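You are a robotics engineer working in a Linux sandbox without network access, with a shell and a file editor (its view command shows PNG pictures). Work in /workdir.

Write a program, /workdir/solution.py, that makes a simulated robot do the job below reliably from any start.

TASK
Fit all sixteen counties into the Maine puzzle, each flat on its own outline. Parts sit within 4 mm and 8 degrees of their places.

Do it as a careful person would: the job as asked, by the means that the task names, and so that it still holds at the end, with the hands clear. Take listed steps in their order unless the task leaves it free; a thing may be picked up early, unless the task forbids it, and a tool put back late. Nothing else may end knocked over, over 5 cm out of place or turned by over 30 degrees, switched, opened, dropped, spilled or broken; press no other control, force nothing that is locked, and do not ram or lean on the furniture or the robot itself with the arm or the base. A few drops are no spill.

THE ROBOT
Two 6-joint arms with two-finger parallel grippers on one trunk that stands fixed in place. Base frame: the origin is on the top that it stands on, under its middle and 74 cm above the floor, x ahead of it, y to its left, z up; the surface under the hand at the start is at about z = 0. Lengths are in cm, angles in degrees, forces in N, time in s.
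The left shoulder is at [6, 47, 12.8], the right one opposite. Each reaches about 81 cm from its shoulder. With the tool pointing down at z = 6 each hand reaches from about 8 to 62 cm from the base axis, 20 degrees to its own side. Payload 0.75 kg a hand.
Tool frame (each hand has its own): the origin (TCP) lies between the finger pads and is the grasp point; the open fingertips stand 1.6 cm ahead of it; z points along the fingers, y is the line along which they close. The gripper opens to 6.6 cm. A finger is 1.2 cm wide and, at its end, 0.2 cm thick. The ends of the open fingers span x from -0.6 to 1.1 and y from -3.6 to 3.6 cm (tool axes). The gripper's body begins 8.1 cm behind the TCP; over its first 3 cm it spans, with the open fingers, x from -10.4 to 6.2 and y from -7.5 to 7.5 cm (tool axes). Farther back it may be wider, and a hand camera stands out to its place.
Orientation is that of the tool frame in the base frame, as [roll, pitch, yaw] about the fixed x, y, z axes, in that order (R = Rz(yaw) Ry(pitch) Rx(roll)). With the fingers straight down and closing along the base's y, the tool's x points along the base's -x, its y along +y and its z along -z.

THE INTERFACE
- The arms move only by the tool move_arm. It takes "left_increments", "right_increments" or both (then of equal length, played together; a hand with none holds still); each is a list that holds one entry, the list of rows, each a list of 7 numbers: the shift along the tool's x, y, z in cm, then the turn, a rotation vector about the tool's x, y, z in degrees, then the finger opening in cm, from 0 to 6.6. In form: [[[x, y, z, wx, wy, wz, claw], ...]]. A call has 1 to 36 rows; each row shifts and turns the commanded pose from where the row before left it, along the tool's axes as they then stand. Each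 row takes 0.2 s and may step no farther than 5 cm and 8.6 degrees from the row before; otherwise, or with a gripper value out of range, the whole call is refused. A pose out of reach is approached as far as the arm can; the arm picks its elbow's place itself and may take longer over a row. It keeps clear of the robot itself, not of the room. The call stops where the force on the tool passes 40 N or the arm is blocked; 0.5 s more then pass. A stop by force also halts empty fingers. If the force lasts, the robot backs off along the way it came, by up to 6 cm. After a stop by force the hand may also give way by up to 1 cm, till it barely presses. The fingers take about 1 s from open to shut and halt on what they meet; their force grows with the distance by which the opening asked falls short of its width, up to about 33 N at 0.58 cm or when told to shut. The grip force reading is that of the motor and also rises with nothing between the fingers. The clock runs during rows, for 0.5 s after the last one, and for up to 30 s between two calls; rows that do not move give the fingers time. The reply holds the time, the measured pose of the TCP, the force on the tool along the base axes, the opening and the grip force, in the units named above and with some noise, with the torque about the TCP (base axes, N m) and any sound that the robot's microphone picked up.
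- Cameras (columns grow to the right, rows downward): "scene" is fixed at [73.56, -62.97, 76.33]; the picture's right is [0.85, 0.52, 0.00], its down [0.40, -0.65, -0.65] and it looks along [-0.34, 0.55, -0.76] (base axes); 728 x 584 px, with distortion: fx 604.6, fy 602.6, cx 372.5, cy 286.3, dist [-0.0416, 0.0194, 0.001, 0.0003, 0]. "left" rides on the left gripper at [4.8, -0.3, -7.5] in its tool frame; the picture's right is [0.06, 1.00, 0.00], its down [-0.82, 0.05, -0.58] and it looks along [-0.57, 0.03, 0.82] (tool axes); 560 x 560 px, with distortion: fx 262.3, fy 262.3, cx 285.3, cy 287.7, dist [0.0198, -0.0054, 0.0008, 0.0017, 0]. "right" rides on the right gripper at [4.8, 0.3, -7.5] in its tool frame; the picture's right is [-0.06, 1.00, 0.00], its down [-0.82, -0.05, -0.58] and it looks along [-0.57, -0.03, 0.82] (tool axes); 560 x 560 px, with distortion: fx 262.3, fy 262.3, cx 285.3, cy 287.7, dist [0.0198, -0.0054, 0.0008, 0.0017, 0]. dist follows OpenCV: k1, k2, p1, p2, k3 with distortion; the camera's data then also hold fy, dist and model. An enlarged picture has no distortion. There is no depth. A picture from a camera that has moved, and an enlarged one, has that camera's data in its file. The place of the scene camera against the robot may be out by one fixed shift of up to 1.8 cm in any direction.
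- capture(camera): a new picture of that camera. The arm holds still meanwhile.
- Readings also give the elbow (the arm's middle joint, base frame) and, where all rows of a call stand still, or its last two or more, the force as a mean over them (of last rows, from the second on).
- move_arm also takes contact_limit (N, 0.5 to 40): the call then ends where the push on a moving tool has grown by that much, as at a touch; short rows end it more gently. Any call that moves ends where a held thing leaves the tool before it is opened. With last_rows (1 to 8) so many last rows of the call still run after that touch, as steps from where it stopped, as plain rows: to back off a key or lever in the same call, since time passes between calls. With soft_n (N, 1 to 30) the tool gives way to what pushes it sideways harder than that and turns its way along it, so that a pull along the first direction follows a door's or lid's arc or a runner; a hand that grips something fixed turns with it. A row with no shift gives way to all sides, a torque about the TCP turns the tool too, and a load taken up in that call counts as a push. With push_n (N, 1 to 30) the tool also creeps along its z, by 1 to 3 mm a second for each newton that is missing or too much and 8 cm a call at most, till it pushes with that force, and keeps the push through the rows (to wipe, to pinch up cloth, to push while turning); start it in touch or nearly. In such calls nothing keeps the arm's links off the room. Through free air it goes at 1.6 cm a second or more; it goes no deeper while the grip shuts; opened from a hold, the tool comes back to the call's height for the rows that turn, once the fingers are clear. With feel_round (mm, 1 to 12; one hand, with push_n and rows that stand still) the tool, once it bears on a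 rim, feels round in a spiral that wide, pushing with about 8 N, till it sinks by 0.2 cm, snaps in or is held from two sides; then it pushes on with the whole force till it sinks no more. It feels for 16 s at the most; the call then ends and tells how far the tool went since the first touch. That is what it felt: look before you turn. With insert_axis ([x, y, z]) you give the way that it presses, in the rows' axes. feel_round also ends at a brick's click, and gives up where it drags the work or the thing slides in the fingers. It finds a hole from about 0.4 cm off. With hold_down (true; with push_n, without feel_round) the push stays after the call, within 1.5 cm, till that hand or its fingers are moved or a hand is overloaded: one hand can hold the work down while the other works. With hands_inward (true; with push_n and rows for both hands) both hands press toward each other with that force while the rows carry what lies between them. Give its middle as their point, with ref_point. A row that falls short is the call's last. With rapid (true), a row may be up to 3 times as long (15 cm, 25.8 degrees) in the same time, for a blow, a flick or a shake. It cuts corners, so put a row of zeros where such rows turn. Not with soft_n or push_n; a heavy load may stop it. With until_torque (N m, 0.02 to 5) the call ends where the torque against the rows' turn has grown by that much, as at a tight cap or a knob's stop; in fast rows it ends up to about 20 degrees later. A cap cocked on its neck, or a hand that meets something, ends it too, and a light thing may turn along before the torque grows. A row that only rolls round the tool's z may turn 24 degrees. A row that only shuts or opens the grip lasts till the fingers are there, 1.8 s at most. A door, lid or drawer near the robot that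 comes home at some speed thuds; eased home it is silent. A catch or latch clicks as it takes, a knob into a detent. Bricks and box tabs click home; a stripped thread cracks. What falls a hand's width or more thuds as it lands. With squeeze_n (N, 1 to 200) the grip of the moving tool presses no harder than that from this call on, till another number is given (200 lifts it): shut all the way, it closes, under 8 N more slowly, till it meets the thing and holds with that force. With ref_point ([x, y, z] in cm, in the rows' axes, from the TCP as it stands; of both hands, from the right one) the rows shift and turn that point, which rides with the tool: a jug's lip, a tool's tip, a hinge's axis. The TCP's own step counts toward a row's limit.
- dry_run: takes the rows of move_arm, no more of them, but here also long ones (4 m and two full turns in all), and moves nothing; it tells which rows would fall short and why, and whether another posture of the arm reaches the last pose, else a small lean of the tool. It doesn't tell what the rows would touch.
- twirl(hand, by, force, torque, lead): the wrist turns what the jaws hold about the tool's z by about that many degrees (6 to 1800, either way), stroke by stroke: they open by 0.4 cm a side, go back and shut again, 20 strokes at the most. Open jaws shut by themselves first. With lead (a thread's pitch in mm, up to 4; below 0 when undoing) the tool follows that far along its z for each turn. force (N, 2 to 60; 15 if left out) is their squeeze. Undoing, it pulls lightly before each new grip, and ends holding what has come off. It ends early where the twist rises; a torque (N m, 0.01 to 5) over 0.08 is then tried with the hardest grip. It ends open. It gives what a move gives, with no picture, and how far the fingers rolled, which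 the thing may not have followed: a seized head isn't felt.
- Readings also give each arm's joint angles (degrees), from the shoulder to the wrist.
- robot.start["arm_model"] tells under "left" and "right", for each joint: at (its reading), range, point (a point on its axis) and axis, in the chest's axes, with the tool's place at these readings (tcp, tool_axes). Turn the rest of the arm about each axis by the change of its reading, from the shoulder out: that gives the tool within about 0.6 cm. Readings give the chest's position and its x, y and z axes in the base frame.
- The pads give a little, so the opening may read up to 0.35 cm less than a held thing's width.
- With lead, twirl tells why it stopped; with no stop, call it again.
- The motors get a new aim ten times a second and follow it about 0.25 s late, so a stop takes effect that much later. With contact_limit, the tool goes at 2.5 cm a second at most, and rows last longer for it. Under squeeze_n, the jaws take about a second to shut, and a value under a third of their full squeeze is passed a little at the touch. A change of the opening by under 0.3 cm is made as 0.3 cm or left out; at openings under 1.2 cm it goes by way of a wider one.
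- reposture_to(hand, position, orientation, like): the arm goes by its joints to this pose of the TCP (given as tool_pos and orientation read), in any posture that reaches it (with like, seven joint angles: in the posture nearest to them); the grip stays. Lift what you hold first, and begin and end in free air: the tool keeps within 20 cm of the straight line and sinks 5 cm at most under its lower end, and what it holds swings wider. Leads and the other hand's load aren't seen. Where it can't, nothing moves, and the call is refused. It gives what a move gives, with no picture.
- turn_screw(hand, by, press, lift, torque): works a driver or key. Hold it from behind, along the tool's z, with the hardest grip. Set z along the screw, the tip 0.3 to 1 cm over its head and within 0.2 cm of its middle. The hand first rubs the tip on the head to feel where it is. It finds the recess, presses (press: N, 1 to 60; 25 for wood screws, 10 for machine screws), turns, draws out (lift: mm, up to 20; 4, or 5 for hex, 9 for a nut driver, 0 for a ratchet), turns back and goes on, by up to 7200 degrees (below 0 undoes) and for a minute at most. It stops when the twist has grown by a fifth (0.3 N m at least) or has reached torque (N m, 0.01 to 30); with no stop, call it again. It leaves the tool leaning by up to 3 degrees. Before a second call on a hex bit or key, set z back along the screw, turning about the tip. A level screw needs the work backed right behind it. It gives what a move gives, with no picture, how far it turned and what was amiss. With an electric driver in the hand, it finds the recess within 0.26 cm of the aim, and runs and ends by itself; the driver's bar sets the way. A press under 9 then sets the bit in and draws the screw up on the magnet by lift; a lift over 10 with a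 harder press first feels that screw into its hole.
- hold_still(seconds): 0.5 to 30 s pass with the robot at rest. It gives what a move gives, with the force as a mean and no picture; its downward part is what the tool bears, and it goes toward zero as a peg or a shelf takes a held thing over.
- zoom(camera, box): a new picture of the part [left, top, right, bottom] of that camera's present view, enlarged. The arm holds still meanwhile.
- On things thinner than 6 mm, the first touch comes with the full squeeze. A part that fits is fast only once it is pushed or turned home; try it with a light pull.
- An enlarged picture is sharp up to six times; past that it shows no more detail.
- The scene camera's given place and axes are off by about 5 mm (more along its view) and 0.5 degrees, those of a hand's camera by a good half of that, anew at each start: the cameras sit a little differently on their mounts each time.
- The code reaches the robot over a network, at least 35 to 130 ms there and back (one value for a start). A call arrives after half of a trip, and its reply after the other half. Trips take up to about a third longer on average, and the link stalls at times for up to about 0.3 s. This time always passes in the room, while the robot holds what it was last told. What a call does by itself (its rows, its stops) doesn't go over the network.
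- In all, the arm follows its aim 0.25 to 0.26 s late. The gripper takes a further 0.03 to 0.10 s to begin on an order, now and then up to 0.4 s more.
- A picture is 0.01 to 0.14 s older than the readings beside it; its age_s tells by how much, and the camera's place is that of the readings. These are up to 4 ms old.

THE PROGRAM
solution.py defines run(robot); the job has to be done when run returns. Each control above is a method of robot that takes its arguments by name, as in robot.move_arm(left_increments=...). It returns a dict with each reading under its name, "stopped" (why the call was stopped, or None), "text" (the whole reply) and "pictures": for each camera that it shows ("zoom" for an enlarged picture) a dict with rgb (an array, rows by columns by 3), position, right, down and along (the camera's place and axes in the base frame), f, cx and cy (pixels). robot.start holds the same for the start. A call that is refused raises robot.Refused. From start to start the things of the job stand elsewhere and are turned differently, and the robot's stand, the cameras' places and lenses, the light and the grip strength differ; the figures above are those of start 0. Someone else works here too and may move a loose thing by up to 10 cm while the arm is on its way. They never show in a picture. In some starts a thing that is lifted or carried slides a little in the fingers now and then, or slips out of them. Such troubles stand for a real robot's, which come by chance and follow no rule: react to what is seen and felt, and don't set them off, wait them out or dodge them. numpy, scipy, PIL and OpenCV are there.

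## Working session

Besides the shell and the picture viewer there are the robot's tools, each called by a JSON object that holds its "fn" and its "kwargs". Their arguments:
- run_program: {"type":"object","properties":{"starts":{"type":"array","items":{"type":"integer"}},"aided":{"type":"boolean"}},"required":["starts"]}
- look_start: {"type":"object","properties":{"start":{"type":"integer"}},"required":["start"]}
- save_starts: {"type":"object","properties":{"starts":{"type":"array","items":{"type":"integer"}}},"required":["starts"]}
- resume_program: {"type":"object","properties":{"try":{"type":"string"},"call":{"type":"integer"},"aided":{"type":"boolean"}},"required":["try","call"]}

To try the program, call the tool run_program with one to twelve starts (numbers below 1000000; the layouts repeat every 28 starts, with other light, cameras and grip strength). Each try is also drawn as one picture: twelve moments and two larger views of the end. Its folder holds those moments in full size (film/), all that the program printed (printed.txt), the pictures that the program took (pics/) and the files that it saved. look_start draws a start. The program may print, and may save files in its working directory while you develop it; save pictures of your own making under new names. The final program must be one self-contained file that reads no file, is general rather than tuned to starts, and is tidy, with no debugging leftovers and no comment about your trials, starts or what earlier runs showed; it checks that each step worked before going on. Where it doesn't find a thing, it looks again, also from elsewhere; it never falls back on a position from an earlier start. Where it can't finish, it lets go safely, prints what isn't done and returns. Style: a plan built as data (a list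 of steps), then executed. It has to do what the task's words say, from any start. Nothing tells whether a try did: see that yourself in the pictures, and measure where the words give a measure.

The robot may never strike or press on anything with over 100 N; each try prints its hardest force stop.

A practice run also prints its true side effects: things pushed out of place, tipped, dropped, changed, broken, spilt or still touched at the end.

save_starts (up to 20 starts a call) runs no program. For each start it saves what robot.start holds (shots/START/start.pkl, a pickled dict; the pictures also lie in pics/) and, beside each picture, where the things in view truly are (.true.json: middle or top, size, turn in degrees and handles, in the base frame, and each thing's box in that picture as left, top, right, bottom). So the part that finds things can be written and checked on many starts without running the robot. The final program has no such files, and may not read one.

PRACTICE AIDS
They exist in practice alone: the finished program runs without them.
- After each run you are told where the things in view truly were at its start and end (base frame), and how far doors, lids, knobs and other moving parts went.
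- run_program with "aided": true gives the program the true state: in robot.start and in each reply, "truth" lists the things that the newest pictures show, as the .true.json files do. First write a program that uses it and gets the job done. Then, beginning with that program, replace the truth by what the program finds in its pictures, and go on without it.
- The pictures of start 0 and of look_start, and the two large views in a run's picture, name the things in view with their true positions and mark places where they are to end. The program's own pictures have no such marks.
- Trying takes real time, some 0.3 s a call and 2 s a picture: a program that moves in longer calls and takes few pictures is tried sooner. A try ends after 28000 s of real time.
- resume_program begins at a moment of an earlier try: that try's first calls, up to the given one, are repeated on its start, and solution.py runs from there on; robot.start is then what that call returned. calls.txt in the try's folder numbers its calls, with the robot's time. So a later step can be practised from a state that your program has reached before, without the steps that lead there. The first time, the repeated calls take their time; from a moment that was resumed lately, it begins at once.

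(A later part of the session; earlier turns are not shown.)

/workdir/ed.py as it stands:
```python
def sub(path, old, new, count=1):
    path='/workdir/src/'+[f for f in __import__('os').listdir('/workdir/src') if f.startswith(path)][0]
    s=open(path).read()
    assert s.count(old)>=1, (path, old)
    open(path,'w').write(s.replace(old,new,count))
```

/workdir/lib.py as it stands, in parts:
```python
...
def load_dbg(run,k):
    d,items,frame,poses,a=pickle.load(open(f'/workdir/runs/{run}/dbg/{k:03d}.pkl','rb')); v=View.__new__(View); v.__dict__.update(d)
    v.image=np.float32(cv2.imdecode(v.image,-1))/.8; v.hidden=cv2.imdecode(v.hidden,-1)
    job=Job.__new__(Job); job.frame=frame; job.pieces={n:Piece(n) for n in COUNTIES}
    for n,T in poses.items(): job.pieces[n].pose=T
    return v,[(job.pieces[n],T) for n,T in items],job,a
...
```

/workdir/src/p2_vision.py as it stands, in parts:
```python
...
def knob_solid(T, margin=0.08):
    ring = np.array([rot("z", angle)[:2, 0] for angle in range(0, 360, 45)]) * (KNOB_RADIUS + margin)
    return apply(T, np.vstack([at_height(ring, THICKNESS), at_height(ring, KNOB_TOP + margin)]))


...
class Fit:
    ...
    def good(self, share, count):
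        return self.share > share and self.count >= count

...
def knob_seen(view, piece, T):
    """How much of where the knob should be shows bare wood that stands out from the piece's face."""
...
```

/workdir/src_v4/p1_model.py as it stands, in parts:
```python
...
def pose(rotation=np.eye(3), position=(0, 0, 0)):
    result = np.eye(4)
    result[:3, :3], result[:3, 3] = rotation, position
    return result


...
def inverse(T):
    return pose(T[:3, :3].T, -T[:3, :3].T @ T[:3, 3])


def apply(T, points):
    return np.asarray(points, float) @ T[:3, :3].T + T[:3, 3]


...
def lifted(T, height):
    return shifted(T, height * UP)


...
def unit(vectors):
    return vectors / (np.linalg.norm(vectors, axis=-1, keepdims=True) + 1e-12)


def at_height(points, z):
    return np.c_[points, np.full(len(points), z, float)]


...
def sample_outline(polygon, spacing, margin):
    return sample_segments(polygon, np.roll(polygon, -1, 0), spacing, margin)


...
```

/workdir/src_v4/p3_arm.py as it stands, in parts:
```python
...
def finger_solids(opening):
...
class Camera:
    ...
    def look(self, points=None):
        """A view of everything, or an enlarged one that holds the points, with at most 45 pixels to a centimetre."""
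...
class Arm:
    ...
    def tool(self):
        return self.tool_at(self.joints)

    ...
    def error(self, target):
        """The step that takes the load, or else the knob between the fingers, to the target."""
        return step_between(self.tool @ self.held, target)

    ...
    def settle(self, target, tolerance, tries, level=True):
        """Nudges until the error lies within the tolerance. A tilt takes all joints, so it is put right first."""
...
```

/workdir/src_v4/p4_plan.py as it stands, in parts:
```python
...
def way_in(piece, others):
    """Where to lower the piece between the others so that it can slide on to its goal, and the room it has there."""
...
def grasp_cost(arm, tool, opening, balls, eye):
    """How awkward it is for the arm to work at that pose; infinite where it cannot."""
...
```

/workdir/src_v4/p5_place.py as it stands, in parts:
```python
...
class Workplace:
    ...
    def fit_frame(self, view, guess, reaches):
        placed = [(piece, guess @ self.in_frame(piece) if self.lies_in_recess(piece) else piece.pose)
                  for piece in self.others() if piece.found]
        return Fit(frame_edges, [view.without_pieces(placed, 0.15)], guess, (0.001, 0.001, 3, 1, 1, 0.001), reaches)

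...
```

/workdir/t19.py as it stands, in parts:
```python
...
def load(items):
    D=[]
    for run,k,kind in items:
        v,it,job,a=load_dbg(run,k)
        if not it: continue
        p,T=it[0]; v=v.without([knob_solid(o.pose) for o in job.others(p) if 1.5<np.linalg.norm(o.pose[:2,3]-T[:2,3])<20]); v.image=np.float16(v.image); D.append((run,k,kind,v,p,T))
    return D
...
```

```bash
cd /workdir && cat > e1.py <<'EOF'
from ed import sub
# A
sub('p5','self.frame, (0.6, 0.3, 0.15, 0.1))','self.frame, (0.6, 0.45, 0.3, 0.15, 0.1))')
sub('p5','''        fit = self.fit_frame(self.look(self.scene, apply(self.frame, WHOLE_FRAME)), self.frame, (0.6, 0.45, 0.3, 0.15, 0.1))
''','''        view = self.look(self.scene, apply(self.frame, WHOLE_FRAME))
        fit = self.fit_frame(view, self.frame, (0.6, 0.45, 0.3, 0.15, 0.1))
''')
# B
sub('p3','''        self.load, self.held, self.taken_at = None, np.eye(4), None
''','''        self.load, self.taken_from = None, None
        self.held, self.sighted = np.eye(4), np.eye(4)
''')
sub('p3','''    def learn(self, fit):''','''    def holds(self, T, camera_pose):
        """Notes where the load sits against the tool and against the camera, which saw it at T from that pose."""
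        self.load.pose, self.held, self.sighted = T, inverse(self.tool) @ T, inverse(camera_pose) @ T

    def learn(self, fit):''')
sub('p5','''        if fit.good(0.55, 20):
            piece.pose = fit.pose
        return fit.good(0.55, 20)
''','''        if fit.good(0.55, 10):
            piece.pose = fit.pose
        return fit.good(0.55, 10)
''')
sub('p5','''        close = self.look(arm.camera)
        doubt''','''        close = self.look(arm.camera)
        if arm.load:
            close.pose = piece.pose @ inverse(arm.sighted)
        doubt''')
sub('p5','''            if arm.load:
                piece.pose = fit.pose @ inverse(close.pose) @ piece.pose
            close.pose = fit.pose
''','''            close.pose = fit.pose
            if arm.load:
                piece.pose = close.pose @ arm.sighted
''')
sub('p5','''            if fit.good(0.6, 20):
                break''','''            if fit.good(0.6, 5 if arm.load else 20):
                break''')
sub('p5','''            arm.held = inverse(arm.tool) @ piece.pose

    # Grasps''','''            arm.holds(fit.pose, close.pose)

    # Grasps''')
sub('p6','''        arm.load, arm.held, arm.taken_at = piece, inverse(arm.tool) @ piece.pose, arm.joints
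        arm.held[1, 3] = inverse(grasp)[1, 3]
        piece.pose = arm.tool @ arm.held
''','''        held = inverse(arm.tool) @ piece.pose
        held[1, 3] = inverse(grasp)[1, 3]
        arm.load, arm.taken_from = piece, piece.pose
        arm.holds(arm.tool @ held, arm.camera.pose)
''')
sub('p6','''            arm.held = inverse(arm.tool) @ arm.load.pose
''','''            arm.holds(arm.load.pose, arm.camera.pose)
''')
sub('p4','''@functools.lru_cache
def gripper_faces(opening):
    return [np.unique(ConvexHull(solid).equations.round(4), axis=0)
            for solid in [np.vstack(finger_solids(opening))] + BODY_SOLIDS]
''','''def faces_of(solid):
    return np.unique(ConvexHull(solid).equations.round(4), axis=0)


KNOB_FACES = faces_of(knob_solid(np.eye(4), 0.12))


@functools.lru_cache
def gripper_faces(opening):
    """The faces of the two fingers as one solid, and of the parts of the gripper's body."""
    return [faces_of(solid) for solid in [np.vstack(finger_solids(opening))] + BODY_SOLIDS]


def covered(eye, points, solids):
    """Which points are hidden from the eye by the convex solids, given by their faces."""
    hidden = np.zeros(len(points), bool)
    for faces in solids:
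        slope = (points - eye) @ faces[:, :3].T
        crossing = -(faces[:, :3] @ eye + faces[:, 3]) / (slope + 1e-12)
        hidden |= np.where(slope < 0, crossing, 0).max(1) < np.where(slope > 0, crossing, 1).min(1)
    return hidden


def hiding_cost(piece, grasp, hand_eye, scene_eye):
    """How badly the grasp hides the piece's edge from the two cameras, given in the tool's coordinates."""
    edge = at_height(sample_outline(piece.outline, EDGE_PITCH, 0.1)[0], THICKNESS)
    gripper = gripper_faces(1.2)
    seen = sum(np.sum(~covered(eye, apply(inverse(grasp), edge), solids) & ~covered(apply(grasp, eye), edge, [KNOB_FACES]))
               for eye, solids in ((hand_eye, gripper[:1]), (scene_eye, gripper)))
    return 3 * max(1 - seen / 70, 0) ** 2
''')
sub('p4','def grasp_cost(arm, tool, opening, balls, eye):','def grasp_cost(arm, tool, opening, balls):')
sub('p4','''    in_the_way = unit(eye - tool[:3, 3]) @ -tool[:3, 2] > 0.8
''','')
sub('p4',''' + 0.3 * in_the_way)''',''')''')
sub('p5','''        return np.array([grasp_cost(arm, T @ grasp, opening, balls, self.scene.pose[:3, 3]) for grasp in grasps])
''','''        return np.array([grasp_cost(arm, T @ grasp, opening, balls) for grasp in grasps])

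    def fitting_costs(self, arm, piece):
        """How awkward each grasp is for lowering the piece, sliding it to its goal and watching it meanwhile."""
        goal, entry = self.frame @ piece.goal, self.frame @ self.way_in(piece)[0]
        costs = np.maximum(*(self.costs(arm, piece, T, TIGHT_OPENING) for T in (goal, entry)))
        for k in np.flatnonzero(np.isfinite(costs)):
            scene_eye = apply(inverse(goal @ GRASPS[k]), self.scene.pose[:3, 3])
            costs[k] += hiding_cost(piece, GRASPS[k], arm.mount[:3, 3], scene_eye)
        return costs
''')
sub('p5','''        puts = {arm: self.costs(arm, piece, self.frame @ piece.goal, TIGHT_OPENING) for arm in arms}
''','''        puts = {arm: self.fitting_costs(arm, piece) for arm in arms}
''')
# E
sub('p6','lifted(self.way_in(piece)[0], 1.15)','lifted(self.way_in(piece)[0], 1.45)')
sub('p6','arm.settle(self.frame @ lifted(entry, 0.95), tolerance, 10)','arm.settle(self.frame @ lifted(entry, 1.0), tolerance, 10)')
sub('p6',"arm.error(self.frame @ lifted(entry, 0.95))","arm.error(self.frame @ lifted(entry, 1.0))")
EOF
python e1.py && grep -h "review" runs/02[25]*/log.txt | grep False | head -40; grep -c "review" runs/02[25]*/log.txt
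```

```text
[708] review Waldo 0.51 False False [0.56 0.06 0.39] 
[862] review York 0.62 False False [-0.14 -0.03 -0.13] 
[1173] review York 0.74 True False [ 0.05 0.18 -0.25] 
[1174] review Oxford 0.57 False False [-0.02 0.06 0.01] 
[1176] review Aroostook 0.99 True False [-0.09 0.3  0.06] 
[1177] review Washington 0.99 True False [-0.16 0.38 0.04] 
[1178] review Hancock 0.94 True False [ 0.51 0.43 -0.04] 
[1180] review Piscataquis 1.0 True False [-0.96 0.31 0.03] 
[1183] review Knox 1.0 True False [-0.88 0.31 -0.03] 
runs/022_start1000/log.txt:34
runs/022_start1001/log.txt:32
runs/022_start1002/log.txt:34
runs/022_start1003/log.txt:0
runs/022_start1004/log.txt:34
runs/022_start1005/log.txt:26
runs/022_start1006/log.txt:34
runs/022_start1007/log.txt:33
runs/022_start1008/log.txt:30
runs/022_start26/log.txt:26
runs/025_start1001/log.txt:34
runs/025_start1003/log.txt:32
runs/025_start1005/log.txt:34
runs/025_start1008/log.txt:34
runs/025_start26/log.txt:34
```

```bash
cd /workdir && cat > t50.py <<'EOF'
# knob_seen on logged identify views
from lib import *
import re,sys
rows=[]
for d in sorted(glob.glob('runs/025*')+glob.glob('runs/022*')):
    for l in open(d+'/log.txt'):
        m=re.match(r'\[\d+\] identify (\w+) (\w+) \((\d+), ([\d.]+|np.float64\(([\d.]+)\)).*<(\d+)>',l)
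        if not m: continue
        share=float(m[5] or m[4])
        try: v,items,job,a=load_dbg(d[5:],int(m[6]))
        except Exception as e: continue
        p,T=items[0]; rows.append((d[5:],int(m[6]),p.name,p.colour,m[2]=='scene',share,knob_seen(v,p,T)))
pickle.dump(rows,open('/tmp/knobs.pkl','wb'))
for scene in (False,True):
    for c in PAINTS:
        k=[r[6] for r in rows if r[4]==scene and r[3]==c and r[5]>.85]
        if k: print(scene,c,len(k),np.percentile(k,[0,5,25,50]).round(2))
for r in rows:
    if not r[4] and r[5]<=.8: print(r[:3],r[5],round(r[6],2))
EOF
python t50.py
```

```text
False pink 64 [0.   0.31 0.96 1.  ]
False red 15 [0. 0. 1. 1.]
False orange 67 [0.   0.57 0.97 1.  ]
False yellow 75 [0.   0.21 0.72 0.96]
False green 52 [0.02 0.05 0.91 0.97]
False teal 20 [0.27 0.78 0.95 0.97]
False purple 37 [0.   0.03 0.92 1.  ]
True pink 53 [0.44 0.59 0.83 0.93]
True red 13 [0.73 0.75 0.88 0.9 ]
True orange 63 [0.35 0.37 0.53 0.84]
True yellow 75 [0.43 0.5  0.65 0.86]
True green 41 [0.56 0.64 0.72 0.8 ]
True teal 22 [0.5  0.5  0.56 0.7 ]
True purple 30 [0.78 0.82 0.89 0.93]
('022_start1001', 67, 'Washington') 0.28 0.24
('022_start1001', 244, 'Knox') 0.5 0.4
('022_start1001', 245, 'Knox') 0.76 0.56
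('022_start1001', 266, 'Knox') 0.57 0.5
('022_start1001', 267, 'Knox') 0.7 0.43
('022_start1001', 268, 'Knox') 0.71 0.41
('022_start1001', 270, 'Knox') 0.46 0.69
('022_start1001', 271, 'Knox') 0.44 0.59
('022_start1001', 272, 'Knox') 0.48 0.31
('022_start1001', 273, 'Knox') 0.62 0.33
('022_start1001', 274, 'Knox') 0.62 0.41
('022_start1001', 275, 'Knox') 0.67 0.44
('022_start1001', 276, 'Knox') 0.05 0.0
('022_start1001', 277, 'Knox') 0.09 0.0
('022_start1001', 278, 'Knox') 0.06 0.0
('022_start1001', 292, 'Knox') 0.49 0.69
('022_start1001', 294, 'Knox') 0.64 0.58
('022_start1001', 295, 'Knox') 0.7 0.55
('022_start1001', 296, 'Knox') 0.6 0.76
('022_start1001', 301, 'Knox') 0.25 0.33
('022_start1001', 302, 'Knox') 0.36 0.56
('022_start1001', 303, 'Knox') 0.29 0.55
('022_start1001', 310, 'Knox') 0.63 0.33
('022_start1001', 311, 'Knox') 0.64 0.43
('022_start1001', 312, 'Knox') 0.78 0.58
('022_start1005', 379, 'Waldo') 0.32 0.0
('022_start1005', 380, 'Waldo') 0.44 0.0
('022_start1005', 381, 'Waldo') 0.4 0.0
('022_start1005', 382, 'Waldo') 0.39 0.0
('022_start1005', 383, 'Waldo') 0.39 0.0
('022_start1005', 384, 'Waldo') 0.35 0.0
('022_start1005', 385, 'Waldo') 0.37 0.06
('022_start1005', 386, 'Waldo') 0.47 0.0
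('022_start1005', 387, 'Waldo') 0.45 0.0
('022_start1005', 388, 'Waldo') 0.33 0.0
('022_start1005', 389, 'Waldo') 0.34 0.0
('022_start1005', 390, 'Waldo') 0.42 0.0
('022_start1005', 391, 'Waldo') 0.33 0.0
('022_start1005', 392, 'Waldo') 0.45 0.0
('022_start1005', 393, 'Waldo') 0.27 0.0
('022_start1005', 394, 'Waldo') 0.39 0.01
('022_start1005', 395, 'Waldo') 0.39 0.01
('022_start1005', 396, 'Waldo') 0.39 0.01
('022_start1005', 397, 'Waldo') 0.38 0.0
('022_start1005', 398, 'Waldo') 0.41 0.0
('022_start1005', 399, 'Waldo') 0.43 0.0
('022_start1005', 400, 'Waldo') 0.45 0.0
('022_start1005', 401, 'Waldo') 0.45 0.0
('022_start1005', 402, 'Waldo') 0.46 0.0
('022_start1005', 403, 'Waldo') 0.43 0.0
('022_start1005', 404, 'Waldo') 0.53 0.0
('022_start1005', 405, 'Waldo') 0.53 0.0
('022_start1005', 409, 'Waldo') 0.31 0.0
('022_start1005', 410, 'Waldo') 0.35 0.0
('022_start1005', 411, 'Waldo') 0.34 0.0
('022_start1005', 412, 'Waldo') 0.49 0.0
('022_start1005', 413, 'Waldo') 0.38 0.0
('022_start1005', 414, 'Waldo') 0.53 0.0
('022_start1005', 415, 'Waldo') 0.35 0.0
('022_start1005', 416, 'Waldo') 0.33 0.0
('022_start1005', 417, 'Waldo') 0.32 0.0
('022_start1005', 418, 'Waldo') 0.43 0.17
('022_start1005', 420, 'Waldo') 0.43 0.12
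('022_start1005', 423, 'Waldo') 0.29 0.0
('022_start1005', 424, 'Waldo') 0.26 0.0
('022_start1005', 425, 'Waldo') 0.28 0.0
('022_start1005', 426, 'Waldo') 0.27 0.0
('022_start1005', 427, 'Waldo') 0.33 0.0
('022_start1005', 428, 'Waldo') 0.33 0.0
('022_start1005', 429, 'Waldo') 0.28 0.0
('022_start1005', 430, 'Waldo') 0.23 0.0
('022_start1005', 431, 'Waldo') 0.24 0.0
('022_start1005', 432, 'Waldo') 0.26 0.0
('022_start1005', 440, 'Waldo') 0.37 0.06
('022_start1005', 441, 'Waldo') 0.45 0.0
('022_start1005', 442, 'Waldo') 0.45 0.0
('022_start1005', 443, 'Waldo') 0.39 0.0
('022_start1005', 444, 'Waldo') 0.44 0.0
('022_start1005', 445, 'Waldo') 0.49 0.0
('022_start1005', 446, 'Waldo') 0.44 0.0
('022_start1005', 447, 'Waldo') 0.43 0.0
('022_start1005', 448, 'Waldo') 0.32 0.0
('022_start1005', 449, 'Waldo') 0.33 0.0
('022_start1005', 450, 'Waldo') 0.27 0.0
('022_start1005', 451, 'Waldo') 0.4 0.0
('022_start1005', 452, 'Waldo') 0.33 0.0
('022_start1005', 453, 'Waldo') 0.31 0.0
('022_start1005', 454, 'Waldo') 0.06 0.0
('022_start1005', 455, 'Waldo') 0.39 0.0
('022_start1005', 456, 'Waldo') 0.38 0.0
('022_start1005', 457, 'Waldo') 0.39 0.0
('022_start1005', 458, 'Waldo') 0.4 0.0
('022_start1005', 459, 'Waldo') 0.39 0.0
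('022_start1005', 460, 'Waldo') 0.43 0.0
('022_start1005', 461, 'Waldo') 0.45 0.0
('022_start1005', 462, 'Waldo') 0.43 0.0
('022_start1005', 463, 'Waldo') 0.44 0.0
('022_start1005', 464, 'Waldo') 0.45 0.0
('022_start1005', 465, 'Waldo') 0.51 0.0
('022_start1005', 466, 'Waldo') 0.5 0.0
('022_start1005', 470, 'Waldo') 0.34 0.0
('022_start1005', 471, 'Waldo') 0.38 0.0
('022_start1005', 472, 'Waldo') 0.33 0.0
('022_start1005', 473, 'Waldo') 0.19 0.0
('022_start1005', 474, 'Waldo') 0.35 0.0
('022_start1005', 475, 'Waldo') 0.37 0.0
('022_start1005', 476, 'Waldo') 0.3 0.0
('022_start1005', 477, 'Waldo') 0.31 0.0
('022_start1005', 478, 'Waldo') 0.31 0.0
('022_start1005', 481, 'Waldo') 0.26 0.0
('022_start1005', 482, 'Waldo') 0.37 0.0
('022_start1005', 483, 'Waldo') 0.37 0.0
('022_start1005', 484, 'Waldo') 0.38 0.0
('022_start1005', 485, 'Waldo') 0.23 0.0
('022_start1005', 486, 'Waldo') 0.29 0.0
('022_start1005', 487, 'Waldo') 0.28 0.0
('022_start1005', 488, 'Waldo') 0.26 0.0
('022_start1005', 489, 'Waldo') 0.28 0.0
('022_start1005', 490, 'Waldo') 0.27 0.0
('022_start1005', 491, 'Waldo') 0.43 0.0
('022_start1005', 492, 'Waldo') 0.43 0.0
('022_start1005', 493, 'Waldo') 0.44 0.0
('022_start1007', 219, 'Lincoln') 0.78 0.96
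('022_start1008', 21, 'Washington') 0.03 0.0
('022_start1008', 22, 'Washington') 0.14 0.0
('022_start1008', 23, 'Washington') 0.04 0.0
('022_start1008', 24, 'Washington') 0.31 0.26
('022_start1008', 25, 'Washington') 0.33 0.25
('022_start1008', 26, 'Washington') 0.3 0.25
('022_start1008', 27, 'Washington') 0.21 0.54
('022_start1008', 28, 'Washington') 0.17 0.0
('022_start1008', 29, 'Washington') 0.2 0.52
('022_start1008', 30, 'Washington') 0.14 0.26
('022_start1008', 31, 'Washington') 0.16 0.29
('022_start1008', 32, 'Washington') 0.18 0.39
('022_start1008', 33, 'Washington') 0.13 0.02
('022_start1008', 34, 'Washington') 0.12 0.0
('022_start1008', 35, 'Washington') 0.11 0.07
('022_start1008', 39, 'Washington') 0.21 0.04
('022_start1008', 40, 'Washington') 0.21 0.06
('022_start1008', 41, 'Washington') 0.24 0.2
('022_start1008', 45, 'Kennebec') 0.26 0.0
('022_start1008', 46, 'Kennebec') 0.3 0.0
('022_start1008', 47, 'Kennebec') 0.3 0.0
('022_start1008', 52, 'Washington') 0.03 0.0
('022_start1008', 53, 'Washington') 0.05 0.0
('022_start1008', 54, 'Washington') 0.03 0.0
('022_start1008', 55, 'Washington') 0.21 0.1
('022_start1008', 56, 'Washington') 0.19 0.09
('022_start1008', 57, 'Washington') 0.23 0.06
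('022_start1008', 58, 'Washington') 0.17 0.57
('022_start1008', 59, 'Washington') 0.21 0.33
('022_start1008', 60, 'Washington') 0.16 0.0
('022_start1008', 61, 'Washington') 0.16 0.11
('022_start1008', 62, 'Washington') 0.16 0.06
('022_start1008', 63, 'Washington') 0.19 0.0
('022_start1008', 64, 'Washington') 0.14 0.04
('022_start1008', 65, 'Washington') 0.13 0.07
('022_start1008', 66, 'Washington') 0.1 0.11
('022_start1008', 70, 'Washington') 0.2 0.33
('022_start1008', 71, 'Washington') 0.23 0.06
('022_start1008', 72, 'Washington') 0.23 0.09
('022_start1008', 76, 'Kennebec') 0.32 0.09
('022_start1008', 77, 'Kennebec') 0.32 0.11
('022_start1008', 78, 'Kennebec') 0.34 0.12
('022_start1008', 79, 'Kennebec') 0.27 0.0
('022_start1008', 80, 'Kennebec') 0.25 0.0
('022_start1008', 81, 'Kennebec') 0.29 0.0
('022_start1008', 87, 'Washington') 0.02 0.0
('022_start1008', 88, 'Washington') 0.03 0.0
('022_start1008', 89, 'Washington') 0.03 0.0
('022_start1008', 90, 'Washington') 0.31 0.18
('022_start1008', 91, 'Washington') 0.33 0.18
('022_start1008', 92, 'Washington') 0.3 0.19
('022_start1008', 93, 'Washington') 0.21 0.52
('022_start1008', 94, 'Washington') 0.2 0.17
('022_start1008', 95, 'Washington') 0.17 0.61
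('022_start1008', 96, 'Washington') 0.19 0.17
('022_start1008', 97, 'Washington') 0.21 0.39
('022_start1008', 98, 'Washington') 0.15 0.06
('022_start1008', 102, 'Washington') 0.15 0.04
('022_start1008', 103, 'Washington') 0.13 0.04
('022_start1008', 104, 'Washington') 0.12 0.11
('022_start1008', 108, 'Washington') 0.2 0.31
('022_start1008', 109, 'Washington') 0.21 0.04
('022_start1008', 110, 'Washington') 0.26 0.19
('022_start1008', 114, 'Kennebec') 0.14 0.0
('022_start1008', 116, 'Kennebec') 0.19 0.0
('022_start1008', 118, 'Kennebec') 0.27 0.0
('022_start1008', 119, 'Kennebec') 0.26 0.0
('022_start1008', 125, 'Washington') 0.07 0.0
('022_start1008', 126, 'Washington') 0.05 0.0
('022_start1008', 127, 'Washington') 0.03 0.0
('022_start1008', 128, 'Washington') 0.22 0.15
('022_start1008', 129, 'Washington') 0.18 0.1
('022_start1008', 130, 'Washington') 0.19 0.1
('022_start1008', 131, 'Washington') 0.21 0.41
('022_start1008', 132, 'Washington') 0.15 0.0
('022_start1008', 133, 'Washington') 0.21 0.24
('022_start1008', 134, 'Washington') 0.13 0.32
('022_start1008', 135, 'Washington') 0.17 0.26
('022_start1008', 136, 'Washington') 0.17 0.5
('022_start1008', 137, 'Washington') 0.15 0.06
('022_start1008', 138, 'Washington') 0.14 0.09
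('022_start1008', 139, 'Washington') 0.11 0.17
('022_start1008', 143, 'Washington') 0.2 0.3
('022_start1008', 144, 'Washington') 0.2 0.04
('022_start1008', 145, 'Washington') 0.2 0.19
('022_start1008', 152, 'Kennebec') 0.28 0.0
('022_start1008', 153, 'Kennebec') 0.3 0.0
('022_start1008', 154, 'Kennebec') 0.26 0.0
('022_start1008', 216, 'Washington') 0.03 0.0
('022_start1008', 217, 'Washington') 0.14 0.0
('022_start1008', 218, 'Washington') 0.24 0.1
('022_start1008', 219, 'Washington') 0.24 0.1
('022_start1008', 220, 'Washington') 0.21 0.09
('022_start1008', 221, 'Washington') 0.16 0.0
('022_start1008', 222, 'Washington') 0.16 0.0
('022_start1008', 223, 'Washington') 0.21 0.33
('022_start1008', 224, 'Washington') 0.15 0.49
('022_start1008', 225, 'Washington') 0.15 0.39
('022_start1008', 226, 'Washington') 0.17 0.31
('022_start1008', 233, 'Washington') 0.12 0.07
('022_start1008', 234, 'Washington') 0.15 0.06
('022_start1008', 235, 'Washington') 0.17 0.41
('022_start1008', 239, 'Washington') 0.2 0.0
('022_start1008', 240, 'Washington') 0.2 0.04
('022_start1008', 241, 'Washington') 0.2 0.13
('022_start1008', 245, 'Washington') 0.04 0.0
('022_start1008', 246, 'Washington') 0.02 0.0
('022_start1008', 247, 'Washington') 0.04 0.0
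('022_start1008', 248, 'Washington') 0.23 0.1
('022_start1008', 249, 'Washington') 0.19 0.06
('022_start1008', 250, 'Washington') 0.22 0.06
('022_start1008', 251, 'Washington') 0.19 0.48
('022_start1008', 252, 'Washington') 0.16 0.0
('022_start1008', 253, 'Washington') 0.2 0.59
('022_start1008', 254, 'Washington') 0.17 0.41
('022_start1008', 255, 'Washington') 0.18 0.4
('022_start1008', 256, 'Washington') 0.16 0.2
('022_start1008', 260, 'Washington') 0.11 0.04
('022_start1008', 261, 'Washington') 0.12 0.07
('022_start1008', 262, 'Washington') 0.12 0.06
('022_start1008', 266, 'Washington') 0.2 0.22
('022_start1008', 267, 'Washington') 0.2 0.31
('022_start1008', 268, 'Washington') 0.2 0.39
('022_start1008', 272, 'Washington') 0.06 0.0
('022_start1008', 273, 'Washington') 0.14 0.0
('022_start1008', 274, 'Washington') 0.05 0.0
('022_start1008', 275, 'Washington') 0.19 0.09
('022_start1008', 276, 'Washington') 0.19 0.14
('022_start1008', 277, 'Washington') 0.18 0.16
('022_start1008', 278, 'Washington') 0.18 0.17
('022_start1008', 279, 'Washington') 0.2 0.52
('022_start1008', 280, 'Washington') 0.25 0.53
('022_start1008', 281, 'Washington') 0.15 0.51
('022_start1008', 282, 'Washington') 0.19 0.38
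('022_start1008', 283, 'Washington') 0.19 0.46
('022_start1008', 284, 'Washington') 0.12 0.06
('022_start1008', 285, 'Washington') 0.12 0.07
('022_start1008', 286, 'Washington') 0.11 0.15
('022_start1008', 290, 'Washington') 0.24 0.22
('022_start1008', 291, 'Washington') 0.22 0.06
('022_start1008', 292, 'Washington') 0.25 0.11
('022_start1008', 298, 'Washington') 0.14 0.0
('022_start1008', 299, 'Washington') 0.22 0.21
('022_start1008', 300, 'Washington') 0.18 0.2
('022_start1008', 301, 'Washington') 0.21 0.11
('022_start1008', 302, 'Washington') 0.17 0.5
('022_start1008', 303, 'Washington') 0.16 0.56
('022_start1008', 304, 'Washington') 0.17 0.17
('022_start1008', 305, 'Washington') 0.14 0.46
('022_start1008', 306, 'Washington') 0.18 0.17
('022_start1008', 307, 'Washington') 0.16 0.14
('022_start1008', 308, 'Washington') 0.15 0.02
('022_start1008', 309, 'Washington') 0.14 0.0
('022_start1008', 310, 'Washington') 0.13 0.09
('022_start1008', 314, 'Washington') 0.21 0.22
('022_start1008', 315, 'Washington') 0.23 0.09
('022_start1008', 316, 'Washington') 0.22 0.13
('022_start1008', 455, 'Kennebec') 0.21 0.0
('022_start1008', 456, 'Kennebec') 0.2 0.0
('022_start1008', 461, 'Kennebec') 0.17 0.0
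('022_start1008', 462, 'Kennebec') 0.25 0.0
('022_start1008', 463, 'Kennebec') 0.22 0.0
('022_start1008', 472, 'Kennebec') 0.26 0.0
('022_start1008', 473, 'Kennebec') 0.26 0.0
('022_start1008', 474, 'Kennebec') 0.26 0.0
('022_start1008', 491, 'Washington') 0.14 0.0
('022_start1008', 492, 'Washington') 0.03 0.0
('022_start1008', 493, 'Washington') 0.03 0.0
('022_start1008', 494, 'Washington') 0.25 0.09
('022_start1008', 495, 'Washington') 0.23 0.12
('022_start1008', 496, 'Washington') 0.21 0.14
('022_start1008', 497, 'Washington') 0.17 0.33
('022_start1008', 498, 'Washington') 0.19 0.43
('022_start1008', 499, 'Washington') 0.22 0.15
('022_start1008', 500, 'Washington') 0.21 0.34
('022_start1008', 501, 'Washington') 0.15 0.24
('022_start1008', 502, 'Washington') 0.18 0.17
('022_start1008', 503, 'Washington') 0.12 0.07
('022_start1008', 504, 'Washington') 0.13 0.11
('022_start1008', 505, 'Washington') 0.12 0.07
('022_start1008', 512, 'Washington') 0.2 0.28
('022_start1008', 513, 'Washington') 0.2 0.3
('022_start1008', 514, 'Washington') 0.2 0.37
('022_start1008', 518, 'Washington') 0.01 0.0
('022_start1008', 519, 'Washington') 0.02 0.0
('022_start1008', 520, 'Washington') 0.03 0.0
('022_start1008', 521, 'Washington') 0.23 0.11
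('022_start1008', 522, 'Washington') 0.19 0.07
('022_start1008', 523, 'Washington') 0.2 0.06
('022_start1008', 524, 'Washington') 0.14 0.0
('022_start1008', 525, 'Washington') 0.21 0.28
('022_start1008', 526, 'Washington') 0.17 0.56
('022_start1008', 527, 'Washington') 0.16 0.46
('022_start1008', 528, 'Washington') 0.17 0.46
('022_start1008', 529, 'Washington') 0.17 0.28
('022_start1008', 530, 'Washington') 0.13 0.04
('022_start1008', 531, 'Washington') 0.11 0.04
('022_start1008', 532, 'Washington') 0.12 0.06
('022_start1008', 533, 'Washington') 0.2 0.19
('022_start1008', 534, 'Washington') 0.21 0.07
('022_start1008', 535, 'Washington') 0.21 0.11
('022_start1008', 539, 'Washington') 0.03 0.0
('022_start1008', 540, 'Washington') 0.03 0.0
('022_start1008', 541, 'Washington') 0.05 0.0
('022_start1008', 542, 'Washington') 0.2 0.13
('022_start1008', 543, 'Washington') 0.2 0.15
('022_start1008', 544, 'Washington') 0.19 0.1
('022_start1008', 545, 'Washington') 0.17 0.33
('022_start1008', 546, 'Washington') 0.21 0.41
('022_start1008', 547, 'Washington') 0.17 0.17
('022_start1008', 548, 'Washington') 0.15 0.45
('022_start1008', 549, 'Washington') 0.17 0.59
('022_start1008', 550, 'Washington') 0.18 0.34
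('022_start1008', 554, 'Washington') 0.13 0.02
('022_start1008', 555, 'Washington') 0.11 0.02
('022_start1008', 556, 'Washington') 0.1 0.09
('022_start1008', 563, 'Washington') 0.23 0.0
('022_start1008', 564, 'Washington') 0.23 0.04
('022_start1008', 565, 'Washington') 0.23 0.06
('022_start1008', 569, 'Washington') 0.05 0.0
('022_start1008', 570, 'Washington') 0.05 0.0
('022_start1008', 571, 'Washington') 0.05 0.0
('022_start1008', 572, 'Washington') 0.22 0.2
('022_start1008', 573, 'Washington') 0.24 0.21
('022_start1008', 574, 'Washington') 0.2 0.08
('022_start1008', 575, 'Washington') 0.18 0.56
('022_start1008', 576, 'Washington') 0.2 0.46
('022_start1008', 577, 'Washington') 0.21 0.13
('022_start1008', 578, 'Washington') 0.17 0.53
('022_start1008', 579, 'Washington') 0.14 0.31
('022_start1008', 580, 'Washington') 0.17 0.19
('022_start1008', 584, 'Washington') 0.1 0.07
('022_start1008', 585, 'Washington') 0.11 0.06
('022_start1008', 586, 'Washington') 0.17 0.3
('022_start1008', 590, 'Washington') 0.22 0.31
('022_start1008', 591, 'Washington') 0.22 0.06
('022_start1008', 592, 'Washington') 0.24 0.15
('022_start1008', 594, 'Kennebec') 0.24 0.0
('022_start1008', 607, 'Kennebec') 0.2 0.0
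('022_start1008', 608, 'Kennebec') 0.24 0.0
('022_start1008', 609, 'Kennebec') 0.27 0.0
('022_start1008', 617, 'Kennebec') 0.29 0.0
('022_start1008', 618, 'Kennebec') 0.19 0.0
('022_start1008', 619, 'Kennebec') 0.34 0.0
('022_start1008', 621, 'Kennebec') 0.26 0.0
('022_start1008', 622, 'Kennebec') 0.23 0.08
('022_start1008', 633, 'Washington') 0.02 0.0
('022_start1008', 634, 'Washington') 0.14 0.0
('022_start1008', 635, 'Washington') 0.04 0.0
('022_start1008', 636, 'Washington') 0.23 0.1
('022_start1008', 637, 'Washington') 0.19 0.18
('022_start1008', 638, 'Washington') 0.28 0.06
('022_start1008', 639, 'Washington') 0.2 0.59
('022_start1008', 640, 'Washington') 0.2 0.46
('022_start1008', 641, 'Washington') 0.18 0.46
('022_start1008', 642, 'Washington') 0.03 0.06
('022_start1008', 643, 'Washington') 0.17 0.0
('022_start1008', 644, 'Washington') 0.2 0.09
('022_start1008', 648, 'Washington') 0.11 0.07
('022_start1008', 649, 'Washington') 0.12 0.06
('022_start1008', 650, 'Washington') 0.1 0.02
('022_start1008', 651, 'Washington') 0.19 0.02
('022_start1008', 652, 'Washington') 0.19 0.07
('022_start1008', 653, 'Washington') 0.25 0.17
('022_start1008', 654, 'Washington') 0.23 0.13
('022_start1008', 655, 'Washington') 0.26 0.19
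('022_start1008', 656, 'Washington') 0.25 0.17
('022_start1008', 660, 'Washington') 0.03 0.0
('022_start1008', 661, 'Washington') 0.14 0.0
('022_start1008', 662, 'Washington') 0.04 0.0
('022_start1008', 663, 'Washington') 0.23 0.04
('022_start1008', 664, 'Washington') 0.2 0.09
('022_start1008', 665, 'Washington') 0.22 0.13
('022_start1008', 666, 'Washington') 0.13 0.37
('022_start1008', 667, 'Washington') 0.17 0.41
('022_start1008', 668, 'Washington') 0.18 0.24
('022_start1008', 669, 'Washington') 0.15 0.35
('022_start1008', 670, 'Washington') 0.2 0.39
('022_start1008', 671, 'Washington') 0.21 0.24
('022_start1008', 672, 'Washington') 0.12 0.06
('022_start1008', 673, 'Washington') 0.13 0.09
('022_start1008', 674, 'Washington') 0.12 0.2
('022_start1008', 678, 'Washington') 0.21 0.37
('022_start1008', 679, 'Washington') 0.21 0.44
('022_start1008', 680, 'Washington') 0.24 0.2
('022_start1008', 684, 'Washington') 0.04 0.0
('022_start1008', 685, 'Washington') 0.05 0.0
('022_start1008', 686, 'Washington') 0.04 0.0
('022_start1008', 687, 'Washington') 0.18 0.11
('022_start1008', 688, 'Washington') 0.2 0.12
('022_start1008', 689, 'Washington') 0.19 0.18
('022_start1008', 690, 'Washington') 0.14 0.61
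('022_start1008', 691, 'Washington') 0.18 0.17
('022_start1008', 692, 'Washington') 0.25 0.57
('022_start1008', 693, 'Washington') 0.16 0.15
('022_start1008', 694, 'Washington') 0.18 0.38
('022_start1008', 695, 'Washington') 0.18 0.0
('022_start1008', 699, 'Washington') 0.13 0.09
('022_start1008', 700, 'Washington') 0.1 0.07
('022_start1008', 701, 'Washington') 0.1 0.04
('022_start1008', 705, 'Washington') 0.24 0.15
('022_start1008', 706, 'Washington') 0.22 0.43
('022_start1008', 707, 'Washington') 0.24 0.19
('022_start1008', 711, 'Washington') 0.06 0.0
('022_start1008', 712, 'Washington') 0.04 0.0
('022_start1008', 713, 'Washington') 0.04 0.0
('022_start1008', 714, 'Washington') 0.25 0.21
('022_start1008', 715, 'Washington') 0.31 0.21
('022_start1008', 716, 'Washington') 0.21 0.06
('022_start1008', 717, 'Washington') 0.2 0.46
('022_start1008', 718, 'Washington') 0.19 0.5
('022_start1008', 719, 'Washington') 0.24 0.56
('022_start1008', 720, 'Washington') 0.16 0.31
('022_start1008', 721, 'Washington') 0.18 0.15
('022_start1008', 722, 'Washington') 0.15 0.29
('022_start1008', 723, 'Washington') 0.19 0.28
('022_start1008', 724, 'Washington') 0.12 0.13
('022_start1008', 725, 'Washington') 0.1 0.17
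('022_start1008', 729, 'Washington') 0.2 0.04
('022_start1008', 730, 'Washington') 0.2 0.09
('022_start1008', 731, 'Washington') 0.21 0.15
('022_start26', 145, 'Knox') 0.07 0.0
('022_start26', 146, 'Knox') 0.05 0.0
('022_start26', 147, 'Knox') 0.07 0.0
('022_start26', 149, 'Knox') 0.23 0.0
('022_start26', 150, 'Knox') 0.1 0.0
('022_start26', 151, 'Knox') 0.14 0.0
('022_start26', 153, 'Knox') 0.08 0.0
('022_start26', 154, 'Knox') 0.08 0.0
('022_start26', 155, 'Knox') 0.08 0.0
('022_start26', 157, 'Knox') 0.09 0.0
('022_start26', 158, 'Knox') 0.08 0.0
('022_start26', 159, 'Knox') 0.1 0.0
('022_start26', 160, 'Lincoln') 0.67 0.0
('022_start26', 161, 'Lincoln') 0.67 0.0
('022_start26', 162, 'Lincoln') 0.64 0.0
('022_start26', 164, 'Lincoln') 0.73 0.0
('022_start26', 165, 'Lincoln') 0.72 0.0
('022_start26', 166, 'Lincoln') 0.71 0.0
('022_start26', 168, 'Lincoln') 0.78 0.0
('022_start26', 357, 'Knox') 0.37 0.0
('022_start26', 358, 'Knox') 0.32 0.0
('022_start26', 359, 'Knox') 0.16 0.0
('022_start26', 369, 'Knox') 0.5 0.0
('022_start26', 370, 'Knox') 0.16 0.0
('022_start26', 371, 'Knox') 0.18 0.0
('022_start26', 373, 'Knox') 0.38 0.0
('022_start26', 374, 'Knox') 0.12 0.0
('025_start1003', 24, 'Lincoln') 0.33 0.0
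('025_start1003', 25, 'Lincoln') 0.33 0.0
('025_start1003', 26, 'Lincoln') 0.37 0.0
('025_start1003', 27, 'Lincoln') 0.59 0.8
('025_start1003', 28, 'Lincoln') 0.34 0.04
('025_start1003', 29, 'Lincoln') 0.32 0.11
('025_start1003', 30, 'Lincoln') 0.33 0.61
('025_start1003', 31, 'Lincoln') 0.33 0.56
('025_start1003', 32, 'Lincoln') 0.35 0.33
('025_start1003', 33, 'Lincoln') 0.65 0.93
('025_start1003', 34, 'Lincoln') 0.32 0.19
('025_start1003', 35, 'Lincoln') 0.34 0.07
('025_start1003', 36, 'Lincoln') 0.3 0.33
('025_start1003', 37, 'Lincoln') 0.33 0.0
('025_start1003', 38, 'Lincoln') 0.32 0.28
('025_start1003', 130, 'Penobscot') 0.56 0.48
('025_start1003', 342, 'Lincoln') 0.65 0.97
('025_start1003', 452, 'Hancock') 0.77 1.0
('025_start1003', 513, 'Lincoln') 0.31 0.0
('025_start1003', 514, 'Knox') 0.62 0.52
('025_start1003', 518, 'Lincoln') 0.32 0.0
('025_start1003', 519, 'Lincoln') 0.33 0.04
('025_start1003', 520, 'Lincoln') 0.33 0.06
('025_start1003', 521, 'Lincoln') 0.34 0.06
('025_start1003', 522, 'Lincoln') 0.33 0.04
('025_start1003', 523, 'Lincoln') 0.33 0.0
('025_start1003', 524, 'Lincoln') 0.34 0.17
('025_start1003', 525, 'Lincoln') 0.33 0.33
('025_start1003', 526, 'Lincoln') 0.8 0.91
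('025_start1003', 527, 'Lincoln') 0.44 0.06
('025_start1003', 531, 'Lincoln') 0.32 0.0
('025_start1003', 532, 'Lincoln') 0.33 0.0
('025_start1003', 533, 'Lincoln') 0.3 0.13
('025_start1003', 534, 'Lincoln') 0.33 0.0
('025_start1003', 535, 'Lincoln') 0.32 0.02
('025_start1003', 536, 'Lincoln') 0.32 0.5
('025_start1003', 537, 'Lincoln') 0.4 0.3
('025_start1003', 538, 'Lincoln') 0.36 0.2
('025_start1003', 543, 'Lincoln') 0.32 0.0
('025_start1003', 544, 'Lincoln') 0.33 0.02
('025_start1003', 545, 'Lincoln') 0.32 0.16
('025_start1003', 546, 'Lincoln') 0.34 0.92
('025_start1003', 547, 'Lincoln') 0.32 0.07
('025_start1003', 548, 'Lincoln') 0.31 0.22
('025_start1003', 549, 'Lincoln') 0.33 0.5
('025_start1003', 554, 'Lincoln') 0.32 0.16
('025_start1003', 555, 'Lincoln') 0.32 0.0
('025_start1003', 556, 'Lincoln') 0.36 0.0
('025_start1003', 557, 'Lincoln') 0.33 0.06
('025_start1003', 558, 'Lincoln') 0.32 0.06
('025_start1003', 559, 'Lincoln') 0.32 0.31
('025_start1003', 560, 'Lincoln') 0.33 0.5
('025_start1003', 561, 'Lincoln') 0.34 0.22
('025_start1005', 23, 'Knox') 0.21 0.0
('025_start1005', 24, 'Knox') 0.0 1.0
('025_start1005', 25, 'Knox') 0.43 0.0
('025_start1005', 30, 'York') 0.74 0.69
('025_start1005', 32, 'York') 0.72 0.59
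('025_start1005', 34, 'York') 0.73 0.72
('025_start1005', 36, 'York') 0.74 0.64
('025_start1005', 189, 'Lincoln') 0.72 0.89
('025_start1005', 205, 'Lincoln') 0.69 0.91
('025_start1005', 207, 'Lincoln') 0.75 0.91
```

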